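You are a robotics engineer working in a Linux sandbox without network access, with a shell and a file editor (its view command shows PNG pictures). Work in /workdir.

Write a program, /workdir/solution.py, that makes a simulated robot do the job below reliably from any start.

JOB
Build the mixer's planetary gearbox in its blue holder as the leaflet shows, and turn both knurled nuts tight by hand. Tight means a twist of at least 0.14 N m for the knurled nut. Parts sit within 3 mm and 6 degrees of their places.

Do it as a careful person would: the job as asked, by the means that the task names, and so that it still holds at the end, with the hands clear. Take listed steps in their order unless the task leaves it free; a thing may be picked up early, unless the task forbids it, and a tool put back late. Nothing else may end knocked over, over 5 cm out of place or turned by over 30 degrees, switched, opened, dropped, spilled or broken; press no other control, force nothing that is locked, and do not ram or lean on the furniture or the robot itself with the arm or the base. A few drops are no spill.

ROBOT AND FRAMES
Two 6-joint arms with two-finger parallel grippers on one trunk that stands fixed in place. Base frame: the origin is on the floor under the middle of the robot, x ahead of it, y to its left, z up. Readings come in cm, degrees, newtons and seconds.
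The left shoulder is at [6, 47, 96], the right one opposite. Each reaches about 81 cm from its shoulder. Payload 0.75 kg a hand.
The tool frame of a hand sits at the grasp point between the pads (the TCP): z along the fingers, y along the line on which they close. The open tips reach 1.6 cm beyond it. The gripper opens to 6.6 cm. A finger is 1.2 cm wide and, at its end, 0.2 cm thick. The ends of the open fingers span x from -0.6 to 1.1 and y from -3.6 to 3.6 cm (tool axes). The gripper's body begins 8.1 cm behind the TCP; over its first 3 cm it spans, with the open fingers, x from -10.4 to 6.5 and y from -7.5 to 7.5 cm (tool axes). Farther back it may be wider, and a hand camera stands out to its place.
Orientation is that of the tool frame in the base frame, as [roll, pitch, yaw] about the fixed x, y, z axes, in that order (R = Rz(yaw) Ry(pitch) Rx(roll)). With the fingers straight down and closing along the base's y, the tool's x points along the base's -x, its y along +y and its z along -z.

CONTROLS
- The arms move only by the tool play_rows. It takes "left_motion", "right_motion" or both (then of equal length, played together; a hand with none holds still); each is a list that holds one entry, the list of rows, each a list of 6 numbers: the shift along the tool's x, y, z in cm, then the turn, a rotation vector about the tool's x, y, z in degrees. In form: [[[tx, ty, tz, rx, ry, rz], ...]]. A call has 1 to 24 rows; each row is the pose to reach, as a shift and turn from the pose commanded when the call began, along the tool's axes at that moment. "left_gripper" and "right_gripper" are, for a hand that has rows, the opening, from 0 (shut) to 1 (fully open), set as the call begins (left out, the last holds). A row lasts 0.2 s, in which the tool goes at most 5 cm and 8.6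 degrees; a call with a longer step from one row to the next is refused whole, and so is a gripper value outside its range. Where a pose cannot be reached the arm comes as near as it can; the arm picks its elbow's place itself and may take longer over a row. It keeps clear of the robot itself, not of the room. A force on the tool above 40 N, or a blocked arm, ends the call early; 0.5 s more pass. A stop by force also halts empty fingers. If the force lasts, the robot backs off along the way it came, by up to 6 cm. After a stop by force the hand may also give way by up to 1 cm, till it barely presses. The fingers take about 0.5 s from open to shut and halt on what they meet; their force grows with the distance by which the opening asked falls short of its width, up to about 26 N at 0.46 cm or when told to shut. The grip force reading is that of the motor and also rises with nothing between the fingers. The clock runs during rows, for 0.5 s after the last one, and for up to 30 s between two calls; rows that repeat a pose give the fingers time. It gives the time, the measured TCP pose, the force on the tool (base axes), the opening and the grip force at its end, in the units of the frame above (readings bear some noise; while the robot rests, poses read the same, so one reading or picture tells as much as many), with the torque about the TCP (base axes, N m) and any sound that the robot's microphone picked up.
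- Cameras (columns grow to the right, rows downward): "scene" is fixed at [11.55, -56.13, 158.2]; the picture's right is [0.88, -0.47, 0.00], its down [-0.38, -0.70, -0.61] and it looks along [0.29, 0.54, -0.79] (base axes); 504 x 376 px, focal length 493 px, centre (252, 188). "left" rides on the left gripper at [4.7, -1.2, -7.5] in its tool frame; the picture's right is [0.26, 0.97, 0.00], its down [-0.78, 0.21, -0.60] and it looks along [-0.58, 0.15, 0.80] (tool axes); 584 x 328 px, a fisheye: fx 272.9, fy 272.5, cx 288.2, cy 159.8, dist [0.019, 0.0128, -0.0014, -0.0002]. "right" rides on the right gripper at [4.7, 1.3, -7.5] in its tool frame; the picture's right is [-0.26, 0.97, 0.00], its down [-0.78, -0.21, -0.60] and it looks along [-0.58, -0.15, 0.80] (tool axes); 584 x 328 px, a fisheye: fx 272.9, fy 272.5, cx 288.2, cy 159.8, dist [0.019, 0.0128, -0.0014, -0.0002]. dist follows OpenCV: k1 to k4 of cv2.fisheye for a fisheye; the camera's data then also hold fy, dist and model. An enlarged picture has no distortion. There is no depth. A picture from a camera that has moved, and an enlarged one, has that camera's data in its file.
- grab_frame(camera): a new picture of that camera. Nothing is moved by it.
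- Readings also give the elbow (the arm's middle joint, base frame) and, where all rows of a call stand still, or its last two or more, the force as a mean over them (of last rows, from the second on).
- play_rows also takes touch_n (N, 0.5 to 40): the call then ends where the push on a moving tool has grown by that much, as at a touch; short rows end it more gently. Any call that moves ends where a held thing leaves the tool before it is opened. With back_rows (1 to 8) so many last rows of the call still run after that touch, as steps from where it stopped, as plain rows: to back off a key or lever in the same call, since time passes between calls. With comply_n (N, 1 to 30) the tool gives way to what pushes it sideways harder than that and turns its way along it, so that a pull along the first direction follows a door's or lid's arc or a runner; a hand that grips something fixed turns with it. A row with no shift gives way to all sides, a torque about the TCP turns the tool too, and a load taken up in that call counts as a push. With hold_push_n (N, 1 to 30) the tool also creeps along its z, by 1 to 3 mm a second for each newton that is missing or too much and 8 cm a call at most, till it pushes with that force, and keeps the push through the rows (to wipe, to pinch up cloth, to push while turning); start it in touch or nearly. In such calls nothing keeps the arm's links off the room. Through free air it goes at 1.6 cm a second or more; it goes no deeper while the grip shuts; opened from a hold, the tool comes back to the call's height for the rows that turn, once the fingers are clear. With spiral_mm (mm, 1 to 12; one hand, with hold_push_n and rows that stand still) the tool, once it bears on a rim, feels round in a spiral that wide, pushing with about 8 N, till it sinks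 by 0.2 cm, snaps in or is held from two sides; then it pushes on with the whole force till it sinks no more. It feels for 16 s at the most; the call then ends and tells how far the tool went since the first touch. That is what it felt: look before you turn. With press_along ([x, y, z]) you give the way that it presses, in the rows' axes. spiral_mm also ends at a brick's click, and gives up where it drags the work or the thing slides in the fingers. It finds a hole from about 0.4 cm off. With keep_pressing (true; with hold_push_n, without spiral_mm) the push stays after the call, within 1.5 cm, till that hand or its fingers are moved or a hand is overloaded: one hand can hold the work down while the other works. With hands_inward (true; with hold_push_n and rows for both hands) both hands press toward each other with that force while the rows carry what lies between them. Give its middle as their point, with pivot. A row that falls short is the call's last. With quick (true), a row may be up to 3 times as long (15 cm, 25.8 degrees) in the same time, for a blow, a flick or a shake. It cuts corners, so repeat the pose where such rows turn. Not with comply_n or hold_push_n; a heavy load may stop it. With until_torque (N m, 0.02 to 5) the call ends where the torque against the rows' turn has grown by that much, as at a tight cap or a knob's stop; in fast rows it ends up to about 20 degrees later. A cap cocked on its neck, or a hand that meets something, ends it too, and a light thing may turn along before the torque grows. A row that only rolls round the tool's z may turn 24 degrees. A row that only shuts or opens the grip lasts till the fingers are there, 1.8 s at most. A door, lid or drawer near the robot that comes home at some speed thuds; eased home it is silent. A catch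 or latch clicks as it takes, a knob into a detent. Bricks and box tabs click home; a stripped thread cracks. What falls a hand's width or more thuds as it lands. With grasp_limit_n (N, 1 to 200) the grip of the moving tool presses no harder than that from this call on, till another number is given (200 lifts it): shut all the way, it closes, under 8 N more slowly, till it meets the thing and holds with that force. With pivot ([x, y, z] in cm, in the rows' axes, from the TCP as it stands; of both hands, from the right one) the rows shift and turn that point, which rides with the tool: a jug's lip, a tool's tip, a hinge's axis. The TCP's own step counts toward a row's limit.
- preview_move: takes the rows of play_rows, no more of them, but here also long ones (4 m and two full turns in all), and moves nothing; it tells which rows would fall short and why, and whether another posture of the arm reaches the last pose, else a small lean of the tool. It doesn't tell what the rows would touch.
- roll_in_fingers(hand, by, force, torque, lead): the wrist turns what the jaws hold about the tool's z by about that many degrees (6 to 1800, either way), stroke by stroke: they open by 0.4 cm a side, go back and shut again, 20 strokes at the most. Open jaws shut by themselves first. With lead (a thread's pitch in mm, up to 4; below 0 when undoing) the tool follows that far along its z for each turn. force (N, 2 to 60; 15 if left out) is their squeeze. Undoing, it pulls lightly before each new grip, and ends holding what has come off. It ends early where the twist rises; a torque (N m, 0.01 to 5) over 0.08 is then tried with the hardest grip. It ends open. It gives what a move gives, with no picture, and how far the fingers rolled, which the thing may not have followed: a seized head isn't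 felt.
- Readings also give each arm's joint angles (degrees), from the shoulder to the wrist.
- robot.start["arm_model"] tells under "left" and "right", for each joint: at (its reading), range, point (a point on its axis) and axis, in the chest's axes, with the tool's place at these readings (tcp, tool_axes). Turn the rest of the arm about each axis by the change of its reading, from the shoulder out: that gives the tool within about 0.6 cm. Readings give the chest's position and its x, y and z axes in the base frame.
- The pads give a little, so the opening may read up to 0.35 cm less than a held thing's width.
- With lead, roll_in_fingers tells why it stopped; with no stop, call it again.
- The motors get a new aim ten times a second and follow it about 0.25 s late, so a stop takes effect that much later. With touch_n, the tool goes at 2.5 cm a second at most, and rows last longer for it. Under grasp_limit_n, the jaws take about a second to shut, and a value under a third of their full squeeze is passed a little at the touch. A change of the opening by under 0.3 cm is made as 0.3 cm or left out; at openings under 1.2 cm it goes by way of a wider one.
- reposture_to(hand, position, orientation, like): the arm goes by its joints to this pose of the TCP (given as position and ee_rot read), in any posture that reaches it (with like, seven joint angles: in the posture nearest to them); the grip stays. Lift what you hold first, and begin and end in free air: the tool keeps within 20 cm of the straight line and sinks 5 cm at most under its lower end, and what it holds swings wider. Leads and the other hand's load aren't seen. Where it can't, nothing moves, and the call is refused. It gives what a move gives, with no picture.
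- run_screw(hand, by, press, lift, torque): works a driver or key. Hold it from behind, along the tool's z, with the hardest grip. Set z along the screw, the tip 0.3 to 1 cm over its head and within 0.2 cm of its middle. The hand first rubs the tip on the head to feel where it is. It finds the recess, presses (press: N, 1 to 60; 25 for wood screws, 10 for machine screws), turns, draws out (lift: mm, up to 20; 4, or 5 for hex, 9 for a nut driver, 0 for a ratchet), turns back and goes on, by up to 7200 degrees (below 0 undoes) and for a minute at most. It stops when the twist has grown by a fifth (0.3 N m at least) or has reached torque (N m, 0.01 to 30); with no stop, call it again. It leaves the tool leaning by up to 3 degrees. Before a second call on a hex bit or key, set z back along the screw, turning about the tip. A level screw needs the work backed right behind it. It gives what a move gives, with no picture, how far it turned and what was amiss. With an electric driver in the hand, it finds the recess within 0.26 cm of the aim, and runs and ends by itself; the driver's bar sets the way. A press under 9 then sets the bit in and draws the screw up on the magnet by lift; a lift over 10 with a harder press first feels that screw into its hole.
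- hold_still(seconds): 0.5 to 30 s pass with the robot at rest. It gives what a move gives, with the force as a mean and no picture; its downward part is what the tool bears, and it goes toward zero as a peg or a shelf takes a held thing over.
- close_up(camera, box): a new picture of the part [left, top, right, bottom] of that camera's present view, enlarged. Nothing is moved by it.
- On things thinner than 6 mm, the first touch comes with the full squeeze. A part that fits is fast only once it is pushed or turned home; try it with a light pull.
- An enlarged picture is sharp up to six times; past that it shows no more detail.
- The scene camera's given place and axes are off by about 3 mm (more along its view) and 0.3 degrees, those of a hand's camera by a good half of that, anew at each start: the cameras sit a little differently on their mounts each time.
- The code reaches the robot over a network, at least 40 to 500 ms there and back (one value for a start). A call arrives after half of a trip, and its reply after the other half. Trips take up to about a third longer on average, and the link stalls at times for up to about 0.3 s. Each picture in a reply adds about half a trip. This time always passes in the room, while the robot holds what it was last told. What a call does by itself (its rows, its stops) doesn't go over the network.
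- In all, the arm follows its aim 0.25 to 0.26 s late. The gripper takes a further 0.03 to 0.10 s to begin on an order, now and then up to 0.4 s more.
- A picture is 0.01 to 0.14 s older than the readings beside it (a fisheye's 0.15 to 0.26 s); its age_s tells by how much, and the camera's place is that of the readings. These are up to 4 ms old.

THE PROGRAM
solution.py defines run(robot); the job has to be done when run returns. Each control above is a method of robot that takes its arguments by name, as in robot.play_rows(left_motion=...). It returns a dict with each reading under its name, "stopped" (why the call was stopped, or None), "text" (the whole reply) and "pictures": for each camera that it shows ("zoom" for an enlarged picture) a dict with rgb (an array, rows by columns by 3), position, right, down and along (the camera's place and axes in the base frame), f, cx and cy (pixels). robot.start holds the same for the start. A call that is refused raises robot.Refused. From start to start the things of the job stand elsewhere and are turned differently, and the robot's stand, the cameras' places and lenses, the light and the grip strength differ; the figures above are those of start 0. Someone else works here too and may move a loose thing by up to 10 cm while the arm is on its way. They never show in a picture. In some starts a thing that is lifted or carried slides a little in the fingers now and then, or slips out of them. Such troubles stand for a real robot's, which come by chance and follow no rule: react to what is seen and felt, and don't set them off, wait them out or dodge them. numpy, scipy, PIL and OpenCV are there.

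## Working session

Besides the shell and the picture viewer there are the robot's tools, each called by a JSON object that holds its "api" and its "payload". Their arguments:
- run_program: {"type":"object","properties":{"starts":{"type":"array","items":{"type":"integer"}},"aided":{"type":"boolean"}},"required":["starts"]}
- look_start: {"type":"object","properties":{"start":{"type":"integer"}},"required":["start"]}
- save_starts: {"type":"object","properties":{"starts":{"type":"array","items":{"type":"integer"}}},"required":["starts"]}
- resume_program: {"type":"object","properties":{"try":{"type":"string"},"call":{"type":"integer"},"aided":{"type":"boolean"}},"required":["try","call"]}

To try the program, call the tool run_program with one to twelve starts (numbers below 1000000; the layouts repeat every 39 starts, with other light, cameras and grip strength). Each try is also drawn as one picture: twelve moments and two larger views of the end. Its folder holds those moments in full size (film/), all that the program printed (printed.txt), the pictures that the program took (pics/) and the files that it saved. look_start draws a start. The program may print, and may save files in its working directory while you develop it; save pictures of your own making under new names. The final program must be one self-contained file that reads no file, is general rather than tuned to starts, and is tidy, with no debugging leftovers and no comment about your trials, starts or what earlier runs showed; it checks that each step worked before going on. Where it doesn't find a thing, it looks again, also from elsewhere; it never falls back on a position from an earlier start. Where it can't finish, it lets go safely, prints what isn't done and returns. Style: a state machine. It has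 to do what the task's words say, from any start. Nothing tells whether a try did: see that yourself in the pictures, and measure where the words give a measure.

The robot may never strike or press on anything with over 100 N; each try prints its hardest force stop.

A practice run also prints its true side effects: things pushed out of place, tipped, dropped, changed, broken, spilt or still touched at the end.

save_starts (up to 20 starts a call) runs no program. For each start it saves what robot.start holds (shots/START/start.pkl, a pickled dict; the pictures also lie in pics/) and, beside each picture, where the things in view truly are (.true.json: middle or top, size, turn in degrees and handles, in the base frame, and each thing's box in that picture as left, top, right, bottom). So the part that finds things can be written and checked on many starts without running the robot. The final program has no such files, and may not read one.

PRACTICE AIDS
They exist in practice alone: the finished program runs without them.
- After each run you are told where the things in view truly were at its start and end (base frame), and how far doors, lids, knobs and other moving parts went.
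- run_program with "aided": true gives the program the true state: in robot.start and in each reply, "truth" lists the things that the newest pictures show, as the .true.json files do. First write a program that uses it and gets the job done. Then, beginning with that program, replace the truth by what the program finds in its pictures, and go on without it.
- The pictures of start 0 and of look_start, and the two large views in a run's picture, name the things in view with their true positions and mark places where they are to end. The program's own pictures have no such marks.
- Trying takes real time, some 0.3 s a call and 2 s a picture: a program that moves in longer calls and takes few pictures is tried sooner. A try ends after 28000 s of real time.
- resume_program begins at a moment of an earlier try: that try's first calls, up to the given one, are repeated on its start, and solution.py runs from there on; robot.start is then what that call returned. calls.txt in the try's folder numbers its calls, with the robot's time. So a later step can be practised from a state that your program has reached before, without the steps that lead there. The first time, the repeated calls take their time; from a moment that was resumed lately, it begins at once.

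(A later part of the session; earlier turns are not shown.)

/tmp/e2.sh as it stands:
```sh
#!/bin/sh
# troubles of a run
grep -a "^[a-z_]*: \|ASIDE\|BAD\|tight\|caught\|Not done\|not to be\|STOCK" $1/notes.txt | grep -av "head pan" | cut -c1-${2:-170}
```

{"api": "run_program", "payload": {"starts": [87,172,84,93,117,46,92,95], "aided": true}}

```text
start 87: the program ran to its end; ended at 2331 s after 1420 calls; force stops 0; side effects: none; picture: runs/048_start87/film.png
truly, at the start (base frame, cm): gearbox housing middle [43.2, 12.4, 77.8], turned 120.0 degrees; large ball bearing middle [33.4, 7.0, 74.4], turned -142.0 degrees; output carrier middle [36.5, -28.6, 77.0], turned -58.0 degrees; black planet carrier middle [50.1, -19.1, 77.3], turned -92.0 degrees; motor pinion middle [56.2, -30.3, 75.9], turned 37.0 degrees; steel planet gear middle [34.8, -0.2, 74.6], turned -61.0 degrees; steel planet gear middle [27.1, -16.0, 74.6], turned 157.0 degrees; steel planet gear middle [33.8, -20.7, 74.6], turned 169.0 degrees; steel planet gear middle [28.4, -25.2, 74.6], turned -20.0 degrees; bronze planet gear middle [36.1, -5.4, 74.5], turned -71.0 degrees; bronze planet gear middle [28.5, -2.6, 74.5], turned -112.0 degrees; bronze planet gear middle [36.3, -13.7, 74.5], turned -92.0 degrees; tall black ring gear middle [35.1, 22.2, 75.0], turned -3.0 degrees; short bronze ring gear middle [46.2, 30.3, 74.7], turned 7.0 degrees; gearbox end cover middle [62.9, 29.4, 74.8], turned -17.0 degrees; small ball bearing middle [30.9, -9.2, 74.4], turned -40.0 degrees
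truly, at the end (base frame, cm): gearbox housing middle [45.1, 0.5, 80.2], turned -92.0 degrees; large ball bearing middle [45.1, 0.5, 78.5], turned -47.0 degrees; output carrier middle [45.1, 0.5, 77.8], turned -168.0 degrees; black planet carrier middle [45.0, 0.6, 80.9], turned 81.0 degrees; motor pinion middle [45.0, 0.6, 83.3], turned 115.0 degrees; steel planet gear middle [44.7, 2.0, 80.3], turned 20.0 degrees; steel planet gear middle [46.5, 0.9, 80.3], turned 50.0 degrees; steel planet gear middle [45.4, -0.9, 80.3], turned 74.0 degrees; steel planet gear middle [43.6, 0.2, 80.3], turned -178.0 degrees; bronze planet gear middle [43.6, 0.1, 81.9], turned 43.0 degrees; bronze planet gear middle [45.2, 2.1, 81.9], turned -26.0 degrees; bronze planet gear middle [46.1, -0.4, 81.9], turned 106.0 degrees; tall black ring gear middle [45.1, 0.6, 80.0], turned 88.0 degrees; short bronze ring gear middle [45.1, 0.6, 81.7], turned 88.0 degrees; gearbox end cover middle [45.1, 0.6, 83.2], turned -92.0 degrees; small ball bearing middle [45.1, 0.6, 83.7], turned -25.0 degrees
built 18 []
real 2853 s, cpu 191 s, calls 1420

start 172: the program ran to its end; ended at 2357 s after 1331 calls; force stops 0; side effects: none; picture: runs/048_start172/film.png
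truly, at the start (base frame, cm): gearbox housing middle [32.8, 11.4, 77.8], turned 93.0 degrees; large ball bearing middle [46.9, 18.1, 74.4], turned 46.0 degrees; output carrier middle [50.1, 8.2, 77.0], turned 142.0 degrees; black planet carrier middle [49.2, -15.7, 77.3], turned -88.0 degrees; motor pinion middle [52.9, 2.0, 75.9], turned 157.0 degrees; steel planet gear middle [39.6, -16.6, 74.6], turned -47.0 degrees; steel planet gear middle [31.7, 4.2, 74.6], turned -106.0 degrees; steel planet gear middle [28.8, -12.7, 74.6], turned -69.0 degrees; steel planet gear middle [36.9, -30.2, 74.6], turned 58.0 degrees; bronze planet gear middle [40.0, 12.9, 74.5], turned 20.0 degrees; bronze planet gear middle [36.4, -1.2, 74.5], turned -4.0 degrees; bronze planet gear middle [38.6, -9.4, 74.5], turned -95.0 degrees; tall black ring gear middle [30.3, 33.8, 75.0], turned -94.0 degrees; short bronze ring gear middle [40.7, 30.4, 74.7], turned -19.0 degrees; gearbox end cover middle [61.7, 34.2, 74.8], turned -2.0 degrees; small ball bearing middle [57.8, -19.3, 74.4], turned -88.0 degrees
truly, at the end (base frame, cm): gearbox housing middle [45.1, 5.5, 80.2], turned 88.0 degrees; large ball bearing middle [45.1, 5.5, 78.5], turned 65.0 degrees; output carrier middle [45.1, 5.5, 77.8], turned 32.0 degrees; black planet carrier middle [45.0, 5.5, 80.9], turned 48.0 degrees; motor pinion middle [45.1, 5.5, 83.3], turned 53.0 degrees; steel planet gear middle [44.3, 6.8, 80.3], turned 173.0 degrees; steel planet gear middle [45.9, 4.3, 80.3], turned -67.0 degrees; steel planet gear middle [46.4, 6.3, 80.3], turned -47.0 degrees; steel planet gear middle [43.9, 4.7, 80.3], turned -137.0 degrees; bronze planet gear middle [46.0, 6.6, 81.9], turned 35.0 degrees; bronze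 planet gear middle [45.5, 4.1, 81.9], turned -27.0 degrees; bronze planet gear middle [43.6, 5.8, 81.9], turned -69.0 degrees; tall black ring gear middle [45.1, 5.5, 80.0], turned 87.0 degrees; short bronze ring gear middle [45.1, 5.5, 81.7], turned 87.0 degrees; gearbox end cover middle [45.1, 5.6, 83.2], turned 87.0 degrees; small ball bearing middle [45.1, 5.5, 83.7], turned -100.0 degrees
built 18 []
real 2570 s, cpu 157 s, calls 1331

start 84: the program ran to its end; ended at 2526 s after 1420 calls; force stops 0; side effects: none; picture: runs/048_start84/film.png
truly, at the start (base frame, cm): gearbox housing middle [35.3, 2.5, 77.8], turned 173.0 degrees; large ball bearing middle [32.3, -9.3, 74.4], turned -29.0 degrees; output carrier middle [43.6, -7.6, 77.0], turned 1.0 degrees; black planet carrier middle [55.6, -30.2, 77.3], turned -89.0 degrees; motor pinion middle [56.7, -43.8, 75.9], turned 21.0 degrees; steel planet gear middle [34.7, -20.8, 74.6], turned -101.0 degrees; steel planet gear middle [44.8, -31.1, 74.6], turned -170.0 degrees; steel planet gear middle [39.7, -32.8, 74.6], turned 42.0 degrees; steel planet gear middle [48.3, -39.1, 74.6], turned -18.0 degrees; bronze planet gear middle [42.8, -14.3, 74.5], turned -93.0 degrees; bronze planet gear middle [39.0, -19.5, 74.5], turned -54.0 degrees; bronze planet gear middle [41.0, -27.4, 74.5], turned -80.0 degrees; tall black ring gear middle [37.2, 14.5, 75.0], turned -161.0 degrees; short bronze ring gear middle [48.2, 4.0, 74.7], turned 9.0 degrees; gearbox end cover middle [48.6, 14.8, 74.8], turned -139.0 degrees; small ball bearing middle [34.0, -15.2, 74.4], turned -89.0 degrees
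truly, at the end (base frame, cm): gearbox housing middle [50.1, -9.5, 80.2], turned -92.0 degrees; large ball bearing middle [50.1, -9.4, 78.5], turned -128.0 degrees; output carrier middle [50.2, -9.4, 77.8], turned -146.0 degrees; motor pinion middle [50.2, -9.4, 83.3], turned -155.0 degrees; steel planet gear middle [49.3, -8.2, 80.3], turned 30.0 degrees; steel planet gear middle [49.0, -10.3, 80.3], turned -27.0 degrees; steel planet gear middle [51.0, -10.7, 80.3], turned -75.0 degrees; steel planet gear middle [51.4, -8.6, 80.3], turned -131.0 degrees; bronze planet gear middle [51.4, -10.4, 81.9], turned 0.0 degrees; bronze planet gear middle [48.8, -9.9, 81.9], turned 138.0 degrees; bronze planet gear middle [50.5, -7.9, 81.9], turned 179.0 degrees; tall black ring gear middle [50.1, -9.4, 80.0], turned -92.0 degrees; short bronze ring gear middle [50.1, -9.4, 81.7], turned 88.0 degrees; gearbox end cover middle [50.1, -9.4, 83.2], turned 88.0 degrees; small ball bearing middle [50.1, -9.4, 83.7], turned 99.0 degrees; knurled nut middle [50.0, -12.8, 84.2], turned 5.0 degrees
built 18 []
real 2947 s, cpu 213 s, calls 1420

start 93: the program ran to its end; ended at 2287 s after 1382 calls; force stops 0; side effects: none; picture: runs/048_start93/film.png
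truly, at the start (base frame, cm): gearbox housing middle [49.0, 19.1, 77.8], turned 140.0 degrees; large ball bearing middle [33.8, 15.5, 74.4], turned -175.0 degrees; output carrier middle [47.1, -31.3, 77.0], turned 35.0 degrees; black planet carrier middle [55.9, -14.0, 77.3], turned -93.0 degrees; motor pinion middle [46.6, 3.7, 76.5], turned -158.0 degrees; steel planet gear middle [36.6, -6.0, 74.6], turned -165.0 degrees; steel planet gear middle [41.4, -19.8, 74.6], turned 116.0 degrees; steel planet gear middle [39.2, -14.2, 74.6], turned 24.0 degrees; steel planet gear middle [34.0, -9.8, 74.6], turned -31.0 degrees; bronze planet gear middle [38.5, 5.1, 74.5], turned -108.0 degrees; bronze planet gear middle [45.0, -2.9, 74.5], turned 110.0 degrees; bronze planet gear middle [43.2, -12.8, 74.5], turned 38.0 degrees; tall black ring gear middle [36.6, 34.6, 75.0], turned -104.0 degrees; short bronze ring gear middle [45.5, 32.8, 74.7], turned -86.0 degrees; gearbox end cover middle [59.7, 33.1, 74.8], turned -86.0 degrees; small ball bearing middle [33.9, -1.0, 74.4], turned 124.0 degrees
truly, at the end (base frame, cm): gearbox housing middle [50.1, 5.5, 80.2], turned -92.0 degrees; large ball bearing middle [50.1, 5.5, 78.5], turned 20.0 degrees; motor pinion middle [50.1, 5.5, 83.3], turned 138.0 degrees; steel planet gear middle [49.8, 4.0, 80.3], turned -138.0 degrees; steel planet gear middle [48.7, 5.8, 80.3], turned -25.0 degrees; steel planet gear middle [50.4, 7.0, 80.3], turned 6.0 degrees; steel planet gear middle [51.5, 5.2, 80.3], turned -26.0 degrees; bronze planet gear middle [49.2, 4.3, 81.9], turned -86.0 degrees; bronze planet gear middle [51.6, 5.1, 81.9], turned 125.0 degrees; bronze planet gear middle [49.7, 6.9, 81.9], turned 138.0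 degrees; tall black ring gear middle [50.1, 5.5, 80.0], turned 87.0 degrees; short bronze ring gear middle [50.1, 5.5, 81.7], turned 87.0 degrees; gearbox end cover middle [50.1, 5.5, 83.2], turned -93.0 degrees; small ball bearing middle [50.1, 5.5, 83.7], turned -176.0 degrees; knurled nut middle [50.0, 2.2, 84.2], turned 140.0 degrees; knurled nut middle [50.2, 8.9, 84.2], turned -2.0 degrees
built 18 []
real 2600 s, cpu 280 s, calls 1382

start 117: the program ran to its end; ended at 2296 s after 1413 calls; force stops 0; side effects: none; picture: runs/048_start117/film.png
truly, at the start (base frame, cm): gearbox housing middle [44.2, 5.1, 77.8], turned -60.0 degrees; large ball bearing middle [61.0, 3.0, 74.4], turned 16.0 degrees; output carrier middle [48.5, -38.4, 77.0], turned 148.0 degrees; black planet carrier middle [59.2, -25.6, 77.3], turned -87.0 degrees; motor pinion middle [45.6, -5.2, 75.9], turned -52.0 degrees; steel planet gear middle [39.9, -15.5, 74.6], turned 39.0 degrees; steel planet gear middle [39.6, -19.6, 74.6], turned -122.0 degrees; steel planet gear middle [53.1, -23.5, 74.6], turned -108.0 degrees; steel planet gear middle [41.5, -36.0, 74.6], turned 80.0 degrees; bronze planet gear middle [45.2, -10.2, 74.5], turned -110.0 degrees; bronze planet gear middle [41.1, -10.0, 74.5], turned -37.0 degrees; bronze planet gear middle [45.6, -18.5, 74.5], turned -70.0 degrees; tall black ring gear middle [42.6, 21.2, 75.0], turned 146.0 degrees; short bronze ring gear middle [57.8, 12.5, 74.7], turned -108.0 degrees; gearbox end cover middle [64.3, 27.4, 74.8], turned 60.0 degrees; small ball bearing middle [37.4, -5.1, 74.4], turned -64.0 degrees
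truly, at the end (base frame, cm): gearbox housing middle [55.1, -4.5, 80.2], turned -92.0 degrees; large ball bearing middle [55.1, -4.5, 78.5], turned 8.0 degrees; output carrier middle [55.1, -4.5, 77.8], turned 18.0 degrees; black planet carrier middle [55.1, -4.4, 80.9], turned 41.0 degrees; motor pinion middle [55.1, -4.5, 83.3], turned 47.0 degrees; steel planet gear middle [54.6, -3.0, 80.3], turned -129.0 degrees; steel planet gear middle [53.6, -4.9, 80.3], turned 45.0 degrees; steel planet gear middle [55.5, -5.9, 80.3], turned 32.0 degrees; steel planet gear middle [56.5, -4.0, 80.3], turned -32.0 degrees; bronze planet gear middle [53.7, -4.0, 81.9], turned -86.0 degrees; bronze planet gear middle [56.2, -3.4, 81.9], turned 89.0 degrees; bronze planet gear middle [55.3, -5.9, 81.9], turned -155.0 degrees; tall black ring gear middle [55.1, -4.5, 80.0], turned 87.0 degrees; short bronze ring gear middle [55.1, -4.5, 81.7], turned -93.0 degrees; gearbox end cover middle [55.1, -4.5, 83.2], turned -93.0 degrees; small ball bearing middle [55.1, -4.5, 83.7], turned 36.0 degrees
built 18 []
real 2799 s, cpu 152 s, calls 1413

start 46: the program ran to its end; ended at 1706 s after 845 calls; force stops 0; side effects: none; picture: runs/048_start46/film.png
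truly, at the start (base frame, cm): gearbox housing middle [43.9, 15.0, 77.8], turned 10.0 degrees; large ball bearing middle [53.7, 10.7, 74.4], turned -61.0 degrees; output carrier middle [41.1, 6.2, 77.0], turned -39.0 degrees; black planet carrier middle [56.3, -18.3, 77.3], turned -90.0 degrees; motor pinion middle [43.8, -13.3, 75.9], turned -168.0 degrees; steel planet gear middle [35.9, -10.2, 74.6], turned 97.0 degrees; steel planet gear middle [36.1, -20.0, 74.6], turned -72.0 degrees; steel planet gear middle [32.0, -14.9, 74.6], turned -32.0 degrees; steel planet gear middle [50.0, -31.9, 74.6], turned -121.0 degrees; bronze planet gear middle [41.2, -5.8, 74.5], turned -23.0 degrees; bronze planet gear middle [39.8, -1.6, 74.5], turned -66.0 degrees; bronze planet gear middle [45.0, -9.1, 74.5], turned 65.0 degrees; tall black ring gear middle [37.6, 28.7, 75.0], turned -27.0 degrees; short bronze ring gear middle [46.8, 28.1, 74.7], turned -91.0 degrees; gearbox end cover middle [56.4, 28.2, 74.8], turned 127.0 degrees; small ball bearing middle [41.0, -26.1, 74.4], turned -2.0 degrees
truly, at the end (base frame, cm): gearbox housing middle [50.1, 0.5, 80.2], turned 90.0 degrees; output carrier middle [50.1, 0.5, 77.8], turned 67.0 degrees; black planet carrier middle [56.3, -18.3, 77.3], turned -90.0 degrees; motor pinion middle [43.8, -13.3, 75.9], turned -168.0 degrees; steel planet gear middle [48.7, 1.1, 80.3], turned -136.0 degrees; steel planet gear middle [49.5, -0.9, 80.3], turned -78.0 degrees; steel planet gear middle [51.5, -0.1, 80.3], turned -152.0 degrees; steel planet gear middle [50.0, -31.9, 74.6], turned -121.0 degrees; bronze planet gear middle [40.0, -3.9, 74.5], turned -4.0 degrees; bronze planet gear middle [39.2, 3.0, 74.5], turned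 6.0 degrees; bronze planet gear middle [45.0, -9.1, 74.5], turned 65.0 degrees; tall black ring gear middle [43.5, 14.9, 75.0], turned 90.0 degrees; short bronze ring gear middle [46.8, 28.1, 74.7], turned -91.0 degrees; gearbox end cover middle [56.4, 28.2, 74.8], turned 127.0 degrees; small ball bearing middle [41.0, -26.1, 74.4], turned -2.0 degrees; knurled nut middle [50.5, -8.9, 74.9], turned 21.0 degrees
built 6 []
real 1843 s, cpu 564 s, calls 845

start 92: the program ran to its end; ended at 1013 s after 412 calls; force stops 0; side effects: none; picture: runs/048_start92/film.png
truly, at the start (base frame, cm): gearbox housing middle [35.0, 19.8, 77.8], turned -162.0 degrees; large ball bearing middle [51.6, 12.6, 74.4], turned 12.0 degrees; output carrier middle [32.4, -22.0, 77.0], turned 159.0 degrees; black planet carrier middle [49.1, -9.4, 77.3], turned -91.0 degrees; motor pinion middle [35.8, -9.8, 76.6], turned 53.0 degrees; steel planet gear middle [30.6, 7.6, 74.6], turned -95.0 degrees; steel planet gear middle [32.1, 0.3, 74.6], turned -178.0 degrees; steel planet gear middle [37.6, -15.0, 74.6], turned 61.0 degrees; steel planet gear middle [29.6, -8.8, 74.6], turned -96.0 degrees; bronze planet gear middle [36.7, 9.6, 74.5], turned -128.0 degrees; bronze planet gear middle [32.0, 12.8, 74.5], turned 13.0 degrees; bronze planet gear middle [36.3, -2.1, 74.5], turned -120.0 degrees; tall black ring gear middle [37.8, 34.1, 75.0], turned -86.0 degrees; short bronze ring gear middle [47.4, 27.4, 74.7], turned 26.0 degrees; gearbox end cover middle [51.7, 42.1, 74.8], turned -41.0 degrees; small ball bearing middle [35.7, -9.3, 74.4], turned -89.0 degrees
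truly, at the end (base frame, cm): gearbox housing middle [45.1, 10.5, 80.2], turned 90.0 degrees; large ball bearing middle [45.0, 10.5, 78.6], turned -86.0 degrees; output carrier middle [40.8, -26.4, 77.0], turned -42.0 degrees; black planet carrier middle [49.1, -9.4, 77.3], turned -91.0 degrees; motor pinion middle [35.8, -9.8, 76.6], turned 53.0 degrees; steel planet gear middle [30.6, 7.6, 74.6], turned -95.0 degrees; steel planet gear middle [32.1, 0.3, 74.6], turned -178.0 degrees; steel planet gear middle [37.6, -15.0, 74.6], turned 61.0 degrees; steel planet gear middle [29.6, -8.8, 74.6], turned -96.0 degrees; bronze planet gear middle [36.7, 9.6, 74.5], turned -128.0 degrees; bronze planet gear middle [32.0, 12.8, 74.5], turned 13.0 degrees; bronze planet gear middle [36.3, -2.1, 74.5], turned -120.0 degrees; tall black ring gear middle [37.8, 34.1, 75.0], turned -86.0 degrees; short bronze ring gear middle [47.4, 27.4, 74.7], turned 26.0 degrees; gearbox end cover middle [51.7, 42.1, 74.8], turned -41.0 degrees; small ball bearing middle [35.7, -9.3, 74.4], turned -89.0 degrees
built 2 []
real 1269 s, cpu 387 s, calls 412

start 95: the program ran to its end; ended at 831 s after 386 calls; force stops 0; side effects: none; picture: runs/048_start95/film.png
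truly, at the start (base frame, cm): gearbox housing middle [31.5, 8.9, 77.8], turned -117.0 degrees; large ball bearing middle [44.5, 9.0, 74.4], turned 13.0 degrees; output carrier middle [31.9, -41.9, 77.0], turned 144.0 degrees; black planet carrier middle [49.6, -23.8, 77.3], turned -90.0 degrees; motor pinion middle [46.5, -0.2, 76.5], turned -164.0 degrees; steel planet gear middle [34.4, -15.2, 74.6], turned 60.0 degrees; steel planet gear middle [28.8, -9.2, 74.6], turned -56.0 degrees; steel planet gear middle [33.0, -26.3, 74.6], turned -111.0 degrees; steel planet gear middle [30.4, -20.6, 74.6], turned 33.0 degrees; bronze planet gear middle [37.1, -10.6, 74.5], turned -99.0 degrees; bronze planet gear middle [43.4, -18.7, 74.5], turned -179.0 degrees; bronze planet gear middle [44.3, -13.5, 74.5], turned -77.0 degrees; tall black ring gear middle [28.9, 23.7, 75.0], turned -57.0 degrees; short bronze ring gear middle [40.9, 20.1, 74.7], turned -81.0 degrees; gearbox end cover middle [62.2, 22.2, 74.8], turned 57.0 degrees; small ball bearing middle [35.4, -0.9, 74.4], turned 75.0 degrees
truly, at the end (base frame, cm): gearbox housing middle [45.1, -4.5, 80.2], turned -90.0 degrees; large ball bearing middle [45.1, -4.5, 78.6], turned 82.0 degrees; output carrier middle [35.2, -52.6, 76.1], turned 138.0 degrees; black planet carrier middle [49.6, -23.8, 77.3], turned -90.0 degrees; motor pinion middle [40.5, -32.2, 75.9], turned -79.0 degrees; steel planet gear middle [34.4, -15.2, 74.6], turned 60.0 degrees; steel planet gear middle [28.8, -9.2, 74.6], turned -56.0 degrees; steel planet gear middle [33.0, -26.3, 74.6], turned -111.0 degrees; steel planet gear middle [30.4, -20.6, 74.6], turned 33.0 degrees; bronze planet gear middle [37.1, -10.6, 74.5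], turned -99.0 degrees; bronze planet gear middle [43.4, -18.7, 74.5], turned -179.0 degrees; bronze planet gear middle [44.3, -13.5, 74.5], turned -77.0 degrees; tall black ring gear middle [28.9, 23.7, 75.0], turned -57.0 degrees; short bronze ring gear middle [40.9, 20.1, 74.7], turned -81.0 degrees; gearbox end cover middle [62.2, 22.2, 74.8], turned 57.0 degrees; small ball bearing middle [35.4, -0.9, 74.4], turned 75.0 degrees
built 2 []
real 1077 s, cpu 299 s, calls 386
```

```bash
cd /workdir; for s in 46 92 95; do echo "=== $s"; sh /tmp/e2.sh runs/048_start$s 200; done
```

```text
=== 46
140: STOCK [('black planet carrier', [56.0, -17.8, 76.0], 0), ('steel planet', [43.3, 13.8, 75.0], 96), ('steel planet', [40.1, 27.8, 74.8], 90)] 19 []
pick: the steel planet is not where it was
376: == motor pinion right -20 180 280 0.47 ASIDE [ 41.14 -17.06  75.9 ] 0.00
pick: the motor pinion is not where it was
pick: the steel planet is not where it was
417: == motor pinion right -15 90 260 1.23 ASIDE [ 40.25 -17.32  76.6 ] 0.00
pick: the motor pinion is not where it was
pick: the steel planet is not where it was
pick: the steel planet is not where it was
pick: the steel planet is not where it was
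pick: the steel planet is not where it was
pick: the steel planet is not where it was
653: == tall black ring gear left -10 230 50 0.26 ASIDE [37.21 28.84 75.  ] 0.00
pick: the steel planet is not where it was
pick: the steel planet is not where it was
755: == steel planet left 85 0 0 7.31 ASIDE [43.1  11.64 74.84] 90.22
pick: the steel planet is not where it was
770: == bronze planet right -10 150 220 0.26 ASIDE [39.54 -1.45 74.45] 0.00
807: == bronze planet right -10 110 130 0.26 ASIDE [40.88 -5.63 74.45] 0.00
choose: there is no way to bring the steel planet to its place
Not done: steel planet, tall black ring gear, black planet carrier, bronze planet, bronze planet, bronze planet, short bronze ring gear, motor pinion, end cover, small bearing, knurled nut, knurled nu
=== 92
82: STOCK [('black planet carrier', [49.6, -9.0, 76.0], 0), ('motor pinion', [36.3, -9.5, 74.7], 0)] 19 []
pick: the output carrier is not where it was
pick: the output carrier is not where it was
The output carrier is not to be found.
Not done: output carrier, steel planet, steel planet, steel planet, steel planet, tall black ring gear, black planet carrier, bronze planet, bronze planet, bronze planet, short bronze ring gear, motor
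=== 95
91: STOCK [('black planet carrier', [49.9, -24.0, 76.0], 0), ('motor pinion', [46.7, -0.3, 74.6], 0)] 19 []
91: == motor pinion right -20 270 0 0.41 ASIDE [46.74 -0.25 76.5 ] 0.00
pick: the output carrier is not where it was
The output carrier is not to be found.
Not done: output carrier, steel planet, steel planet, steel planet, steel planet, tall black ring gear, black planet carrier, bronze planet, bronze planet, bronze planet, short bronze ring gear, motor
```

```bash
cd /workdir; for s in 87 172 84 93 117; do echo "=== $s"; sh /tmp/e2.sh runs/048_start$s 150; done
```

```text
=== 87
93: STOCK [('black planet carrier', [49.3, -19.2, 76.0], 0)] 19 []
pick: the steel planet is not where it was
1196: tight 0.03 [0.13 0.16 0.12 0.12 0.12 0.1  0.09 0.09 0.07 0.1  0.07 0.08 0.08 0.11 0.1  0.14 0.11 0.12 0.14 0.17]
1415: tight 0.02 [0.08 0.16 0.1  0.15 0.13 0.18 0.18]
The gearbox is built and its nuts are tight.
=== 172
87: STOCK [('black planet carrier', [49.0, -15.3, 76.0], 0)] 19 []
87: == output carrier left -10 80 0 0.26 ASIDE [49.82  8.63 77.  ] 0.00
1092: tight 0.01 [0.08 0.06 0.18 0.17 0.14 0.11 0.14]
1326: tight 0.01 [0.07 0.13 0.18 0.18 0.18 0.18 0.18]
The gearbox is built and its nuts are tight.
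=== 84
90: STOCK [('black planet carrier', [56.1, -30.1, 76.0], 0)] 19 []
90: == output carrier right -10 110 0 0.26 ASIDE [44.02 -7.66 77.  ] 0.00
pick: stopped in row 5 (right hand): the held thing left the tool; the commanded pose is now the measured one
pick: stopped in row 8 (right hand): the held thing left the tool; the commanded pose is now the measured one
1114: tight 0.01 [0.09 0.15 0.14 0.17 0.2  0.17 0.19]
1415: tight 0.02 [0.11 0.12 0.17 0.13 0.12 0.12 0.11 0.08 0.09 0.07 0.1  0.09 0.07 0.09 0.11 0.07 0.07 0.07 0.07 0.08]
The gearbox is built and its nuts are tight.
=== 93
163: STOCK [('motor pinion', [46.7, 3.6, 74.6], 0), ('black planet carrier', [55.8, -14.2, 76.0], 0)] 19 []
163: == motor pinion left -5 180 0 1.73 ASIDE [46.67  3.64 76.5 ] 0.00
pick: the large bearing is not where it was
1159: tight 0.04 [0.1  0.06 0.07 0.14 0.22 0.29 0.26]
1377: tight 0.05 [0.16 0.22 0.18 0.17 0.19 0.14 0.22]
The gearbox is built and its nuts are tight.
=== 117
86: STOCK [('black planet carrier', [58.8, -25.6, 76.0], 0)] 19 []
717: == end cover left -15 30 30 2.20 ASIDE [64.03 27.67 74.79] 0.00
1100: tight 0.02 [0.09 0.13 0.21 0.22 0.23 0.21 0.21]
1408: tight 0.02 [0.08 0.09 0.21 0.21 0.19 0.21 0.22]
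The gearbox is built and its nuts are tight.
```

```bash
cd /workdir; grep -an "ident\|lacking\|STOCK" runs/048_start46/notes.txt | cut -c1-150 | head -70
```

```text
7:48:   ident 5.1 black planet carrier:0/0.96/3.27 output carrier:0/0.24/0.00 steel planet:0/0.23/0.00
8:48:   ident 5.4 motor pinion:0/0.33/0.00
9:48:   ident 1.6 motor pinion:0/0.18/0.00 steel planet:0/0.16/0.00
10:49:   ident 2.9 knurled nut:0/0.74/1.06 steel planet:0/0.41/0.00 bronze planet:0/0.37/0.00
11:49:   ident 2.3 small bearing:0/0.83/2.23 steel planet:0/0.40/0.00 large bearing:0/0.21/0.00
12:49:   ident 2.0 steel planet:0/0.74/0.62 motor pinion:0/0.32/0.00
13:50:   ident 2.5 knurled nut:0/0.71/0.93 steel planet:0/0.38/0.00 bronze planet:0/0.37/0.00
14:50:   ident 0.9 motor pinion:0/0.23/0.00
15:50:   ident 0.9 motor pinion:0/0.24/0.00
16:51:   ident 8.1 steel planet:0/0.16/0.00 output carrier:0/0.10/0.00
17:51:   ident 4.9 black planet carrier:0/0.97/0.00 output carrier:0/0.45/0.00 tall black ring gear:0/0.42/0.00
18:52:   ident 6.9 motor pinion:0/0.43/0.00 steel planet:0/0.20/0.00 output carrier:0/0.09/0.00
19:52:   ident 3.1 black planet carrier:0/0.98/0.00 output carrier:0/0.82/0.00 steel planet:0/0.33/0.00
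20:52:   ident 1.8
21:53:   ident 1.3 motor pinion:1/0.73/1.07 steel planet:0/0.24/0.00
22:54:   ident 2.5 knurled nut:0/0.69/0.75 bronze planet:0/0.38/0.00 steel planet:0/0.32/0.00
23:54:   ident 0.9 motor pinion:0/0.23/0.00
26:57:   ident 0.9
27:58:   ident 0.8 motor pinion:1/0.29/0.00
28:61:   ident 2.2 small bearing:0/0.91/0.00 steel planet:0/0.41/0.00 motor pinion:0/0.37/0.00
29:61:   ident 1.6
30:63:   ident 0.8 motor pinion:0/0.47/0.00
32:66:   ident 2.3 knurled nut:0/0.72/0.85 steel planet:0/0.43/0.00 bronze planet:0/0.43/0.00
33:66:   ident 2.2 bronze planet:0/0.85/0.90 steel planet:0/0.88/0.00 motor pinion:0/0.47/0.00
34:66:   ident 2.2 bronze planet:0/0.84/0.82 steel planet:0/0.81/0.00 motor pinion:0/0.38/0.00
35:66:   ident 0.9 motor pinion:0/0.23/0.00
36:66:   ident 1.1 motor pinion:0/0.71/0.74
37:67:   ident 2.3 bronze planet:0/0.82/0.87 steel planet:0/0.79/0.00 knurled nut:0/0.40/0.00
38:67:   ident 2.2 bronze planet:0/0.84/0.83 steel planet:0/0.80/0.00 motor pinion:0/0.36/0.00
39:68:   ident 0.9 motor pinion:0/0.26/0.00
40:69:   ident 0.8 motor pinion:0/0.38/0.00
41:73:   ident 7.6 housing:0/0.73/0.00 end cover:1/0.28/0.00 output carrier:0/0.24/0.00
42:74:   ident 5.2 output carrier:0/0.81/2.39 steel planet:0/0.32/0.00 motor pinion:0/0.30/0.00
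43:74:   ident 2.0 bronze planet:0/0.74/0.00 steel planet:0/0.74/0.00 knurled nut:0/0.38/0.00
44:75:   ident 5.2 output carrier:0/0.78/2.18 motor pinion:0/0.30/0.00 steel planet:0/0.29/0.00
45:75:   ident 2.8 motor pinion:0/0.15/0.00 end cover:0/0.14/0.00
46:75:   ident 2.3 steel planet:0/0.25/0.00 motor pinion:0/0.17/0.00 end cover:0/0.11/0.00
47:78:   ident 13.0 housing:0/0.74/2.59 motor pinion:1/0.35/0.00 end cover:0/0.27/0.00
48:79:   ident 3.4 large bearing:0/0.72/1.87 small bearing:0/0.25/0.00 motor pinion:0/0.17/0.00
49:80:   ident 7.9 housing:0/0.69/0.00 motor pinion:1/0.34/0.00 end cover:0/0.25/0.00
50:80:   ident 3.9 bronze planet:0/0.41/0.00 steel planet:0/0.39/0.00 black planet carrier:0/0.28/0.00
51:81:   ident 2.8 steel planet:0/0.31/0.00 end cover:0/0.14/0.00
52:81:   ident 0.9 motor pinion:0/0.25/0.00
53:84:   ident 8.4 end cover:1/0.72/2.14 tall black ring gear:1/0.43/0.00 motor pinion:0/0.25/0.00
54:84:   ident 3.1 black planet carrier:0/0.35/0.00 output carrier:0/0.34/0.00 bronze planet:0/0.19/0.00
55:85:   ident 8.6 short bronze ring gear:1/0.78/2.13 tall black ring gear:1/0.64/0.00 end cover:1/0.39/0.00
56:85:   ident 5.0 tall black ring gear:0/0.30/0.00 steel planet:0/0.30/0.00 end cover:1/0.28/0.00
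57:85:   ident 1.4 motor pinion:0/0.43/0.00 steel planet:0/0.28/0.00
58:85:   ident 1.5 motor pinion:0/0.24/0.00
59:86:   ident 4.8 end cover:0/0.72/0.00 tall black ring gear:0/0.61/0.00 housing:0/0.56/0.00
60:89:   ident 8.8 tall black ring gear:1/0.72/1.69 end cover:0/0.42/0.00 steel planet:0/0.34/0.00
61:89:   ident 3.3 steel planet:0/0.23/0.00 black planet carrier:0/0.23/0.00 output carrier:0/0.22/0.00
62:90:   ident 8.9 housing:1/0.80/2.78 tall black ring gear:0/0.45/0.00 motor pinion:0/0.23/0.00
63:91:   ident 8.6 short bronze ring gear:1/0.81/1.95 tall black ring gear:1/0.80/0.00 end cover:1/0.49/0.00
64:91:   ident 1.3 steel planet:0/0.22/0.00
65:92:   ident 8.6 short bronze ring gear:0/0.77/1.54 tall black ring gear:0/0.77/0.00 steel planet:0/0.58/0.00
66:92:   ident 5.6 steel planet:0/0.45/0.00 output carrier:0/0.34/0.00 motor pinion:0/0.31/0.00
67:92: lacking ['steel planet']
68:95:   ident 5.8 output carrier:0/0.72/2.04 steel planet:93/0.36/0.00 steel planet:97/0.25/0.00
69:96:   ident 2.5 bronze planet:1/0.78/0.77 steel planet:0/0.78/0.00 knurled nut:0/0.42/0.00
70:96:   ident 2.5 knurled nut:0/0.66/0.78 steel planet:93/0.48/0.00 steel planet:0/0.44/0.00
71:97:   ident 3.4 large bearing:0/0.75/2.11 motor pinion:0/0.45/0.00 steel planet:94/0.31/0.00
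72:97:   ident 0.9 motor pinion:0/0.34/0.00
73:98:   ident 2.5 knurled nut:0/0.67/0.80 steel planet:0/0.37/0.00 bronze planet:0/0.34/0.00
74:98:   ident 1.7 steel planet:89/0.48/0.00 motor pinion:0/0.43/0.00 steel planet:90/0.38/0.00
75:99:   ident 2.6 bronze planet:1/0.78/0.74 steel planet:0/0.75/0.00 steel planet:94/0.40/0.00
76:99:   ident 2.4 bronze planet:0/0.80/0.76 steel planet:1/0.76/0.00 knurled nut:0/0.34/0.00
77:99:   ident 2.4 steel planet:0/0.67/0.36 steel planet:95/0.44/0.00 steel planet:92/0.44/0.00
78:100:   ident 5.5 steel planet:90/0.31/0.00 motor pinion:0/0.24/0.00 steel planet:91/0.22/0.00
79:100:   ident 0.9 motor pinion:0/0.32/0.00
```

View /workdir/runs/048_start46/film.png

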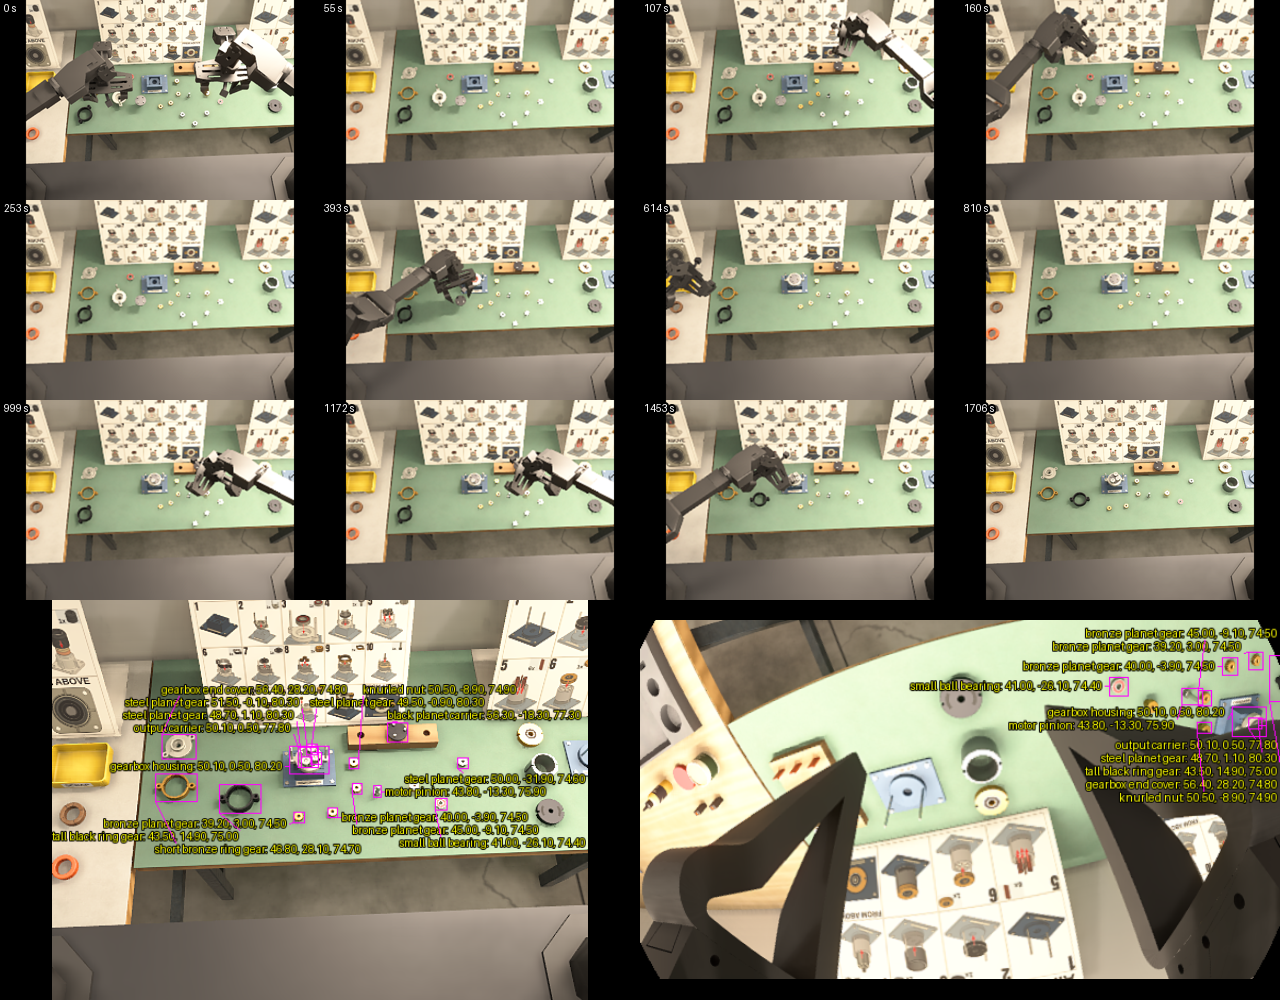

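```bash
cd /workdir; cat src/c_view.py; sed -n 60,200p dev/lib.py
```

```text
# ----------------------------------------------------------------------------------------------
# Pictures, and fitting shapes to their edges.
# ----------------------------------------------------------------------------------------------

CLIPPED = 249


def camera_frame(picture):
    axes = np.stack([picture["right"], picture["down"], picture["along"]], 1)
    return pose(picture["position"], Rotation.from_matrix(axes).as_matrix())


def tint_of(rgb):
    """How much redder and bluer than green pixels are, and how light, as logarithms."""
    red, green, blue = np.moveaxis(np.log(rgb + 8), -1, 0)
    return np.stack([red - green, blue - green, green], -1)


class View:
    """A picture with its lens, the camera's best known pose, and the tint that it gives the bench."""

    def __init__(self, picture, frame=None, bench=None):
        self.rgb = np.asarray(picture["rgb"])
        self.frame = camera_frame(picture) if frame is None else frame
        self.focal = np.array([picture["f"], picture.get("fy", picture["f"])])
        self.centre = np.array([picture["cx"], picture["cy"]]) - 0.5
        self.fisheye = picture["dist"] if picture.get("model") == "fisheye" else None
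        self.size = np.array(self.rgb.shape[1::-1])
        self.blockers = []
        self.grains = {}
        self.smooth = cv2.GaussianBlur(self.rgb.astype(np.float32), (0, 0), 0.8)
        self.bench = self.find_bench_tint() if bench is None else bench

    @property
    def eye(self):
        return self.frame[:3, 3]

    def find_bench_tint(self):
        """The commonest tint among the lighter pixels that show the middle of the bench."""
        places = np.stack(np.meshgrid(np.arange(36, 55), np.arange(-40, 23), BENCH), -1).reshape(-1, 3)
        rgb = self.sample(self.project(places)[None])[0][self.sees(places)]
        tints = tint_of(rgb[rgb.max(1) < CLIPPED])
        if len(tints) < 50:
            return np.array([-0.18, -0.18, 5.1])
        tints = tints[tints[:, 2] > np.percentile(tints[:, 2], 90) - 0.6]
        alike = length(tints[:, None, :2] - tints[:, :2]) < 0.05
        return np.median(tints[alike[alike.sum(1).argmax()]], 0)

    def tint(self):
        """How much redder and bluer than the green bench each pixel is, and how much lighter."""
        rgb = self.smooth.copy()
        only_green = (rgb[..., 1] >= CLIPPED) & (rgb[..., ::2] < CLIPPED).all(-1)
        unclipped = ((rgb[..., ::2] + 8) / np.exp(self.bench[:2])).min(-1) - 8
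        rgb[only_green, 1] = np.maximum(rgb[..., 1], unclipped)[only_green]
        tint = tint_of(rgb) - self.bench
        greenish = (length(tint[..., :2]) < 0.1) & (tint[..., 2] > -0.8)
        return tint - (np.median(tint[greenish], 0) if greenish.mean() > 0.02 else 0)

    def colours(self):
        redder, bluer, lighter = np.moveaxis(self.tint, 2, 0)
        blurred = cv2.GaussianBlur(lighter, (0, 0), 1)
        plain = np.hypot(*np.gradient(blurred)) < 0.04
        red = redder + np.minimum(bluer, 0) > 0.38
        return {"green": (np.hypot(redder, bluer) < 0.1) & plain,
                "blue": (bluer > 0.15) & (bluer > redder + 0.1),
                "red": red,
                "bronze": (redder - bluer > 0.4) & ~red,
                "black": lighter < -0.5}

    def has_colour(self, colour, shape, frame, others=(), strict=True):
        """Whether a body's pixels go with this colour. Steel may mirror something dark, so it is only
        told from black if strict."""
        pixels = self.grid[0][self.covered_by(shape, frame)]
        level = carry(frame, shape.skin.mean(0))[2]
        x, y = pixels[self.sees(self.on_level(pixels, level), others)].T
        if not len(x):
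            return False
        for hue, share in (("red", 0.15), ("bronze", 0.13), ("blue", 0.5)):
            if self.colours[hue][y, x].mean() > share:
                return colour == hue
        lighter = np.median(self.tint[y, x, 2])
        if colour == "steel":
            return not strict or lighter > -0.78
        return colour == "black" and (not strict or lighter < -0.4)

    def grid(self):
        """Pixels spread over the picture, and the places on the bench's level that they show."""
        step = 1 if self.fisheye is not None else 2
        pixels = np.stack(np.meshgrid(*(np.arange(0, size, step) for size in self.size)), -1)
        return pixels, self.on_level(pixels, BENCH)

    def covered_by(self, shape, frame, grow=0.0):
        """Which pixels of the grid show this body."""
        pixels, places = self.grid
        outline = self.project(carry(frame, shape.skin))
        margin = 2 + 1.5 * grow * self.scale(frame[:3, 3])
        near = ((pixels > outline.min(0) - margin) & (pixels < outline.max(0) + margin)).all(-1)
        back, beyond = inverse(frame), 2 * places[near] - self.eye
        near[near] = shape.hides(carry(back, beyond), carry(back, self.eye), grow)
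        return near

    def project(self, points):
        local = (np.asarray(points, float) - self.eye) @ self.frame[:3, :3]
        if self.fisheye is None:
            return local[..., :2] / np.maximum(local[..., 2:], 1e-3) * self.focal + self.centre
        out = length(local[..., :2])[..., None] + 1e-9
        angle = np.arctan2(out, local[..., 2:])
        bent = angle * np.polyval([*self.fisheye[::-1], 1], angle ** 2)
        return local[..., :2] / out * bent * self.focal + self.centre

    def rays(self, pixels):
        flat = (np.asarray(pixels, float) - self.centre) / self.focal
        if self.fisheye is not None:
            bent = angle = length(flat)[..., None] + 1e-9
            for _ in range(6):
                angle = bent / np.polyval([*self.fisheye[::-1], 1], angle ** 2)
            flat = flat / bent * np.tan(np.minimum(angle, 1.5))
        return unit(np.concatenate([flat, np.ones_like(flat[..., :1])], -1)) @ self.frame[:3, :3].T

    def on_level(self, pixels, z):
        rays = self.rays(pixels)
        return self.eye + rays * ((z - self.eye[2]) / np.minimum(rays[..., 2:], -1e-3))

    def inside(self, pixels, margin=0):
        return ((pixels >= margin) & (pixels <= self.size - 1 - margin)).all(-1)

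    def scale(self, point):
        """Pixels to the cm at a point."""
        across = unit(np.cross(point - self.eye, self.frame[:3, 1]))
        return length(self.project(point + 0.1 * across) - self.project(point)) * 10

    def box_round(self, point, radius):
        """The square of the picture that shows what lies round a point."""
        half = np.clip(radius * self.scale(point), self.size[0] / 12, self.size[1] / 2)
        middle = np.clip(self.project(point), half, self.size - half)
        return [*(middle - half).tolist(), *(middle + half).tolist()]

    def sample(self, pixels, image=None):
        pixels = np.asarray(pixels, np.float32)
        return cv2.remap(self.smooth if image is None else image, pixels[..., 0], pixels[..., 1],
                         cv2.INTER_LINEAR, borderMode=cv2.BORDER_REPLICATE)

    def sees(self, points, others=()):
        """Which points are in the picture and behind nothing."""
        seen = self.inside(self.project(points), 3)
        for shape, frame, grow in [*others, *self.blockers]:
            back = inverse(frame)
            seen[seen] = ~shape.hides(carry(back, points[seen]), carry(back, self.eye), grow)
        return seen

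    def edges(self, bodies, others=()):
        """Points of the bodies' visible edges, their pixels, and the edges' normals there."""
        points, tangents = [], []
        for shape, frame in bodies:
            local, along = shape.edges(carry(inverse(frame), self.eye))
            points.append(carry(frame, local))
            tangents.append(along @ frame[:3, :3].T)
        points, tangents = np.vstack(points), np.vstack(tangents)
        seen = self.sees(points, [(*body, -0.012) for body in bodies] + list(others))
        seen &= np.abs((unit(points - self.eye) * tangents).sum(1)) < 0.97
        points, tangents = points[seen], tangents[seen]
        pixels = self.project(points)
        along = unit(self.project(points + 0.01 * tangents) - pixels)
        return points, pixels, along[:, ::-1] * (1, -1)

    def steps_across(self, pixels, normals, reach):
        """Where the colour steps along each normal within so many pixels, and how clearly."""
        offsets = np.arange(-reach - 2.0, reach + 2.5)
        sideways = normals[:, ::-1] * (1, -1)
        middle = pixels[:, None] + normals[:, None] * offsets[:, None]
        left, centre, right = (self.sample(middle + k * sideways[:, None]) for k in (-1.5, 0, 1.5))
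        profile = (left + centre + right) / 3
        slope = length(profile[:, 2:] - profile[:, :-2]) / 2
        drift = length(right - left)[:, 2:-2] / 3
        before, here, after = slope[:, :-2], slope[:, 1:-1], slope[:, 2:]
        peak = (here > before) & (here >= after) & self.inside(middle[:, 2:-2], 2)
        place = offsets[2:-2] + 0.5 * (before - after) / np.minimum(before - 2 * here + after, -1e-6)
        clarity = here ** 2 / (here ** 2 + 25 + 4 * drift ** 2)
        return np.where(peak, place, 0), np.where(peak, clarity, 0)

    def grain_of(self, shrink):
        """The direction of the edges, as a doubled angle, in the picture made smaller."""
        if shrink not in self.grains:
            small = cv2.resize(cv2.GaussianBlur(self.smooth, (0, 0), 0.6 * shrink), None,
                               fx=1 / shrink, fy=1 / shrink, interpolation=cv2.INTER_LINEAR)
            across, down = (cv2.Sobel(small, cv2.CV_32F, 1 - k, k) / 8 for k in (0, 1))
            xx, yy, xy = (across ** 2).sum(2), (down ** 2).sum(2), (across * down).sum(2)
            self.grains[shrink] = np.stack([xx - yy, 2 * xy]) / (xx + yy + 20)
        return self.grains[shrink]

    def best_shift(self, bodies, reach, others=(), grain=0.06):
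        """The shift in pixels, within reach (cm), that lays the bodies' edges on the picture's."""
        points, pixels, normals = self.edges(bodies, others)
        if len(points) < 8:
            return np.zeros(2), 0.0
        scale = self.scale(points.mean(0))
        shrink = max(1.0, round(2 * grain * scale) / 2)
        span = int(np.ceil(reach * scale / shrink))
        grain = self.grain_of(shrink)
        cells = np.round((pixels + 0.5) / shrink + 0.5).astype(int)
        cells = np.clip(cells, 0, np.array(grain.shape[:0:-1]) + 1)
        grain = np.pad(grain, ((0, 0), (span + 1, span + 1), (span + 1, span + 1)))
        doubled = np.stack([normals[:, 0] ** 2 - normals[:, 1] ** 2, 2 * normals.prod(1)], 1)
        score = np.zeros((2 * span + 1,) * 2, np.float32)
        for (x, y), (a, b) in zip(cells, doubled.astype(np.float32)):
            window = grain[:, y:y + 2 * span + 1, x:x + 2 * span + 1]
            score += a * window[0] + b * window[1]
        y, x = np.unravel_index(score.argmax(), score.shape)
        return (np.array([x, y]) - span) * shrink, float(score.max() / len(cells))


@dataclass
class Fit:
    motion: np.ndarray
    spread: np.ndarray
    match: float
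    count: int


def spread_of(shift, angle):
    """Covariance of a pose from its standard deviations of shift and of turn."""
    return np.diag(np.r_[np.broadcast_to(shift, 3), np.broadcast_to(angle, 3)] ** 2 + 1e-10)


def pixel_rates(view, points, pivot):
    """How the points' pixels follow a nudge about the pivot."""
    pixels = view.project(points)
    by_shift = np.stack([view.project(points + 0.01 * axis) - pixels for axis in np.eye(3)], 2) * 100
    by_turn = np.cross((points - pivot)[:, None], by_shift) * RAD
    return np.concatenate([by_shift, by_turn], 2)


def fit(views, bodies, pivot, spread, others=(), search=0.0, reach=0.2, grain=0.06):
    """Move the bodies as one, within the given spread, till their edges lie on the pictures'."""
    stiffness = np.linalg.inv(spread)
    step = np.zeros(6)

    def moved():
        return [(shape, nudge(step, pivot) @ frame) for shape, frame in bodies]

    if search:
        shift, _ = views[0].best_shift(bodies, search, others, grain)
        points = views[0].edges(bodies, others)[0]
        if len(points):
            rates = pixel_rates(views[0], points, pivot).reshape(-1, 6)
            weight = 10 / len(points)
            step = np.linalg.solve(weight * rates.T @ rates + stiffness,
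                                   weight * rates.T @ np.tile(shift, len(points)))
    information, matches = stiffness, np.zeros(0)
    for width in (reach, reach / 2, reach / 4):
        found = []
        for view in views:
            points, pixels, normals = view.edges(moved(), others)
            if len(points) >= 6:
                window = max(3, int(round(width * view.scale(points.mean(0)))))
                rates = np.einsum("nk,nkj->nj", normals, pixel_rates(view, points, pivot + step[:3]))
                found.append((rates, window, *view.steps_across(pixels, normals, window)))
        change = np.zeros(6)
        for share in (0.5, 0.5, 0.35, 0.35, 0.25, 0.25, 0.2):
            information, pull, matches = stiffness.copy(), -stiffness @ (step + change), [np.zeros(0)]
            for rates, window, places, clarity in found:
                blur = max(0.8, share * window)
                misses = places - (rates @ change)[:, None]
                likely = clarity * np.exp(-0.5 * (misses / blur) ** 2)
                likely /= likely.sum(1, keepdims=True) + 0.2
                trust = 1 / (4 * blur ** 2)
                information += trust * (rates.T * likely.sum(1)) @ rates
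                pull += trust * rates.T @ (likely * misses).sum(1)
                matches.append((clarity * (np.abs(misses) < 1.5)).max(1))
            change += np.linalg.solve(information, pull)
            matches = np.concatenate(matches)
        step = np.r_[step[:3] + change[:3], turn_of(turn(change[3:]) @ turn(step[3:]))]
    match = float(matches.mean()) if len(matches) else 0.0
    return Fit(nudge(step, pivot), np.linalg.inv(information), match, len(matches))


    pk=[i for i in range(1,len(g)-1) if g[i]>g[i-1] and g[i]>=g[i+1] and g[i]>least]
    return ' '.join('%.3f(%d)'%(rr[i]+.004*(g[i-1]-g[i+1])/(g[i-1]-2*g[i]+g[i+1]),g[i]) for i in pk)
def survey_data(d):
    H,S=pickle.load(open(d+'/S.pkl','rb'))
    for s in S:
        v=s['view']=View(loadpic(d,s['n']),s['frame'])
        if s['tool'] is not None: v.blockers.append((fingers(6.6),s['tool'],.06))
    return H,S
_h=open('/workdir/dev/harness.py').read(); exec(_h[_h.index('KINDS_BY='):_h.index('def show_truth')])
def zooms(runs):
    out=[]
    for d in runs:
        H,S=survey_data(d); 
        allt={(x['name'],tuple(x['centre'])):x for s in S for x in s['truth'] if x['name'] in KINDS_BY}
        for s in S:
            if s['tag']!='zoom': continue
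            v=s['view']; x=min(allt.values(),key=lambda x:length(v.project(np.array(x['centre']))-v.size/2))
            out.append((d,H,v,x,list(allt.values())))
    return out

def load_state(d,n):
    import io,types
    class U(pickle.Unpickler):
        def find_class(s,m,name): return globals()[name] if name in globals() and isinstance(globals()[name],type) and m not in('numpy',) and not m.startswith('numpy') else super().find_class(m,name)
        def persistent_load(s,p):
            if p[0]=='robot': return None
            if p[0]=='g': return globals()[p[1]]
            if p[0]=='e': return globals()[p[1]][p[2]]
            return View({**p[2],'rgb':np.zeros((328,584,3) if p[2].get('model')=='fisheye' else (376,504,3),np.uint8)},None,p[2].get('bench'))
    return U(open('%s/state_%04d.pkl'%(d,n),'rb')).load()[1]
def note(*a): print(*[('%.2f'%x if isinstance(x,(float,np.floating)) else x) for x in a])
np.set_printoptions(precision=2, suppress=True, linewidth=220)
```

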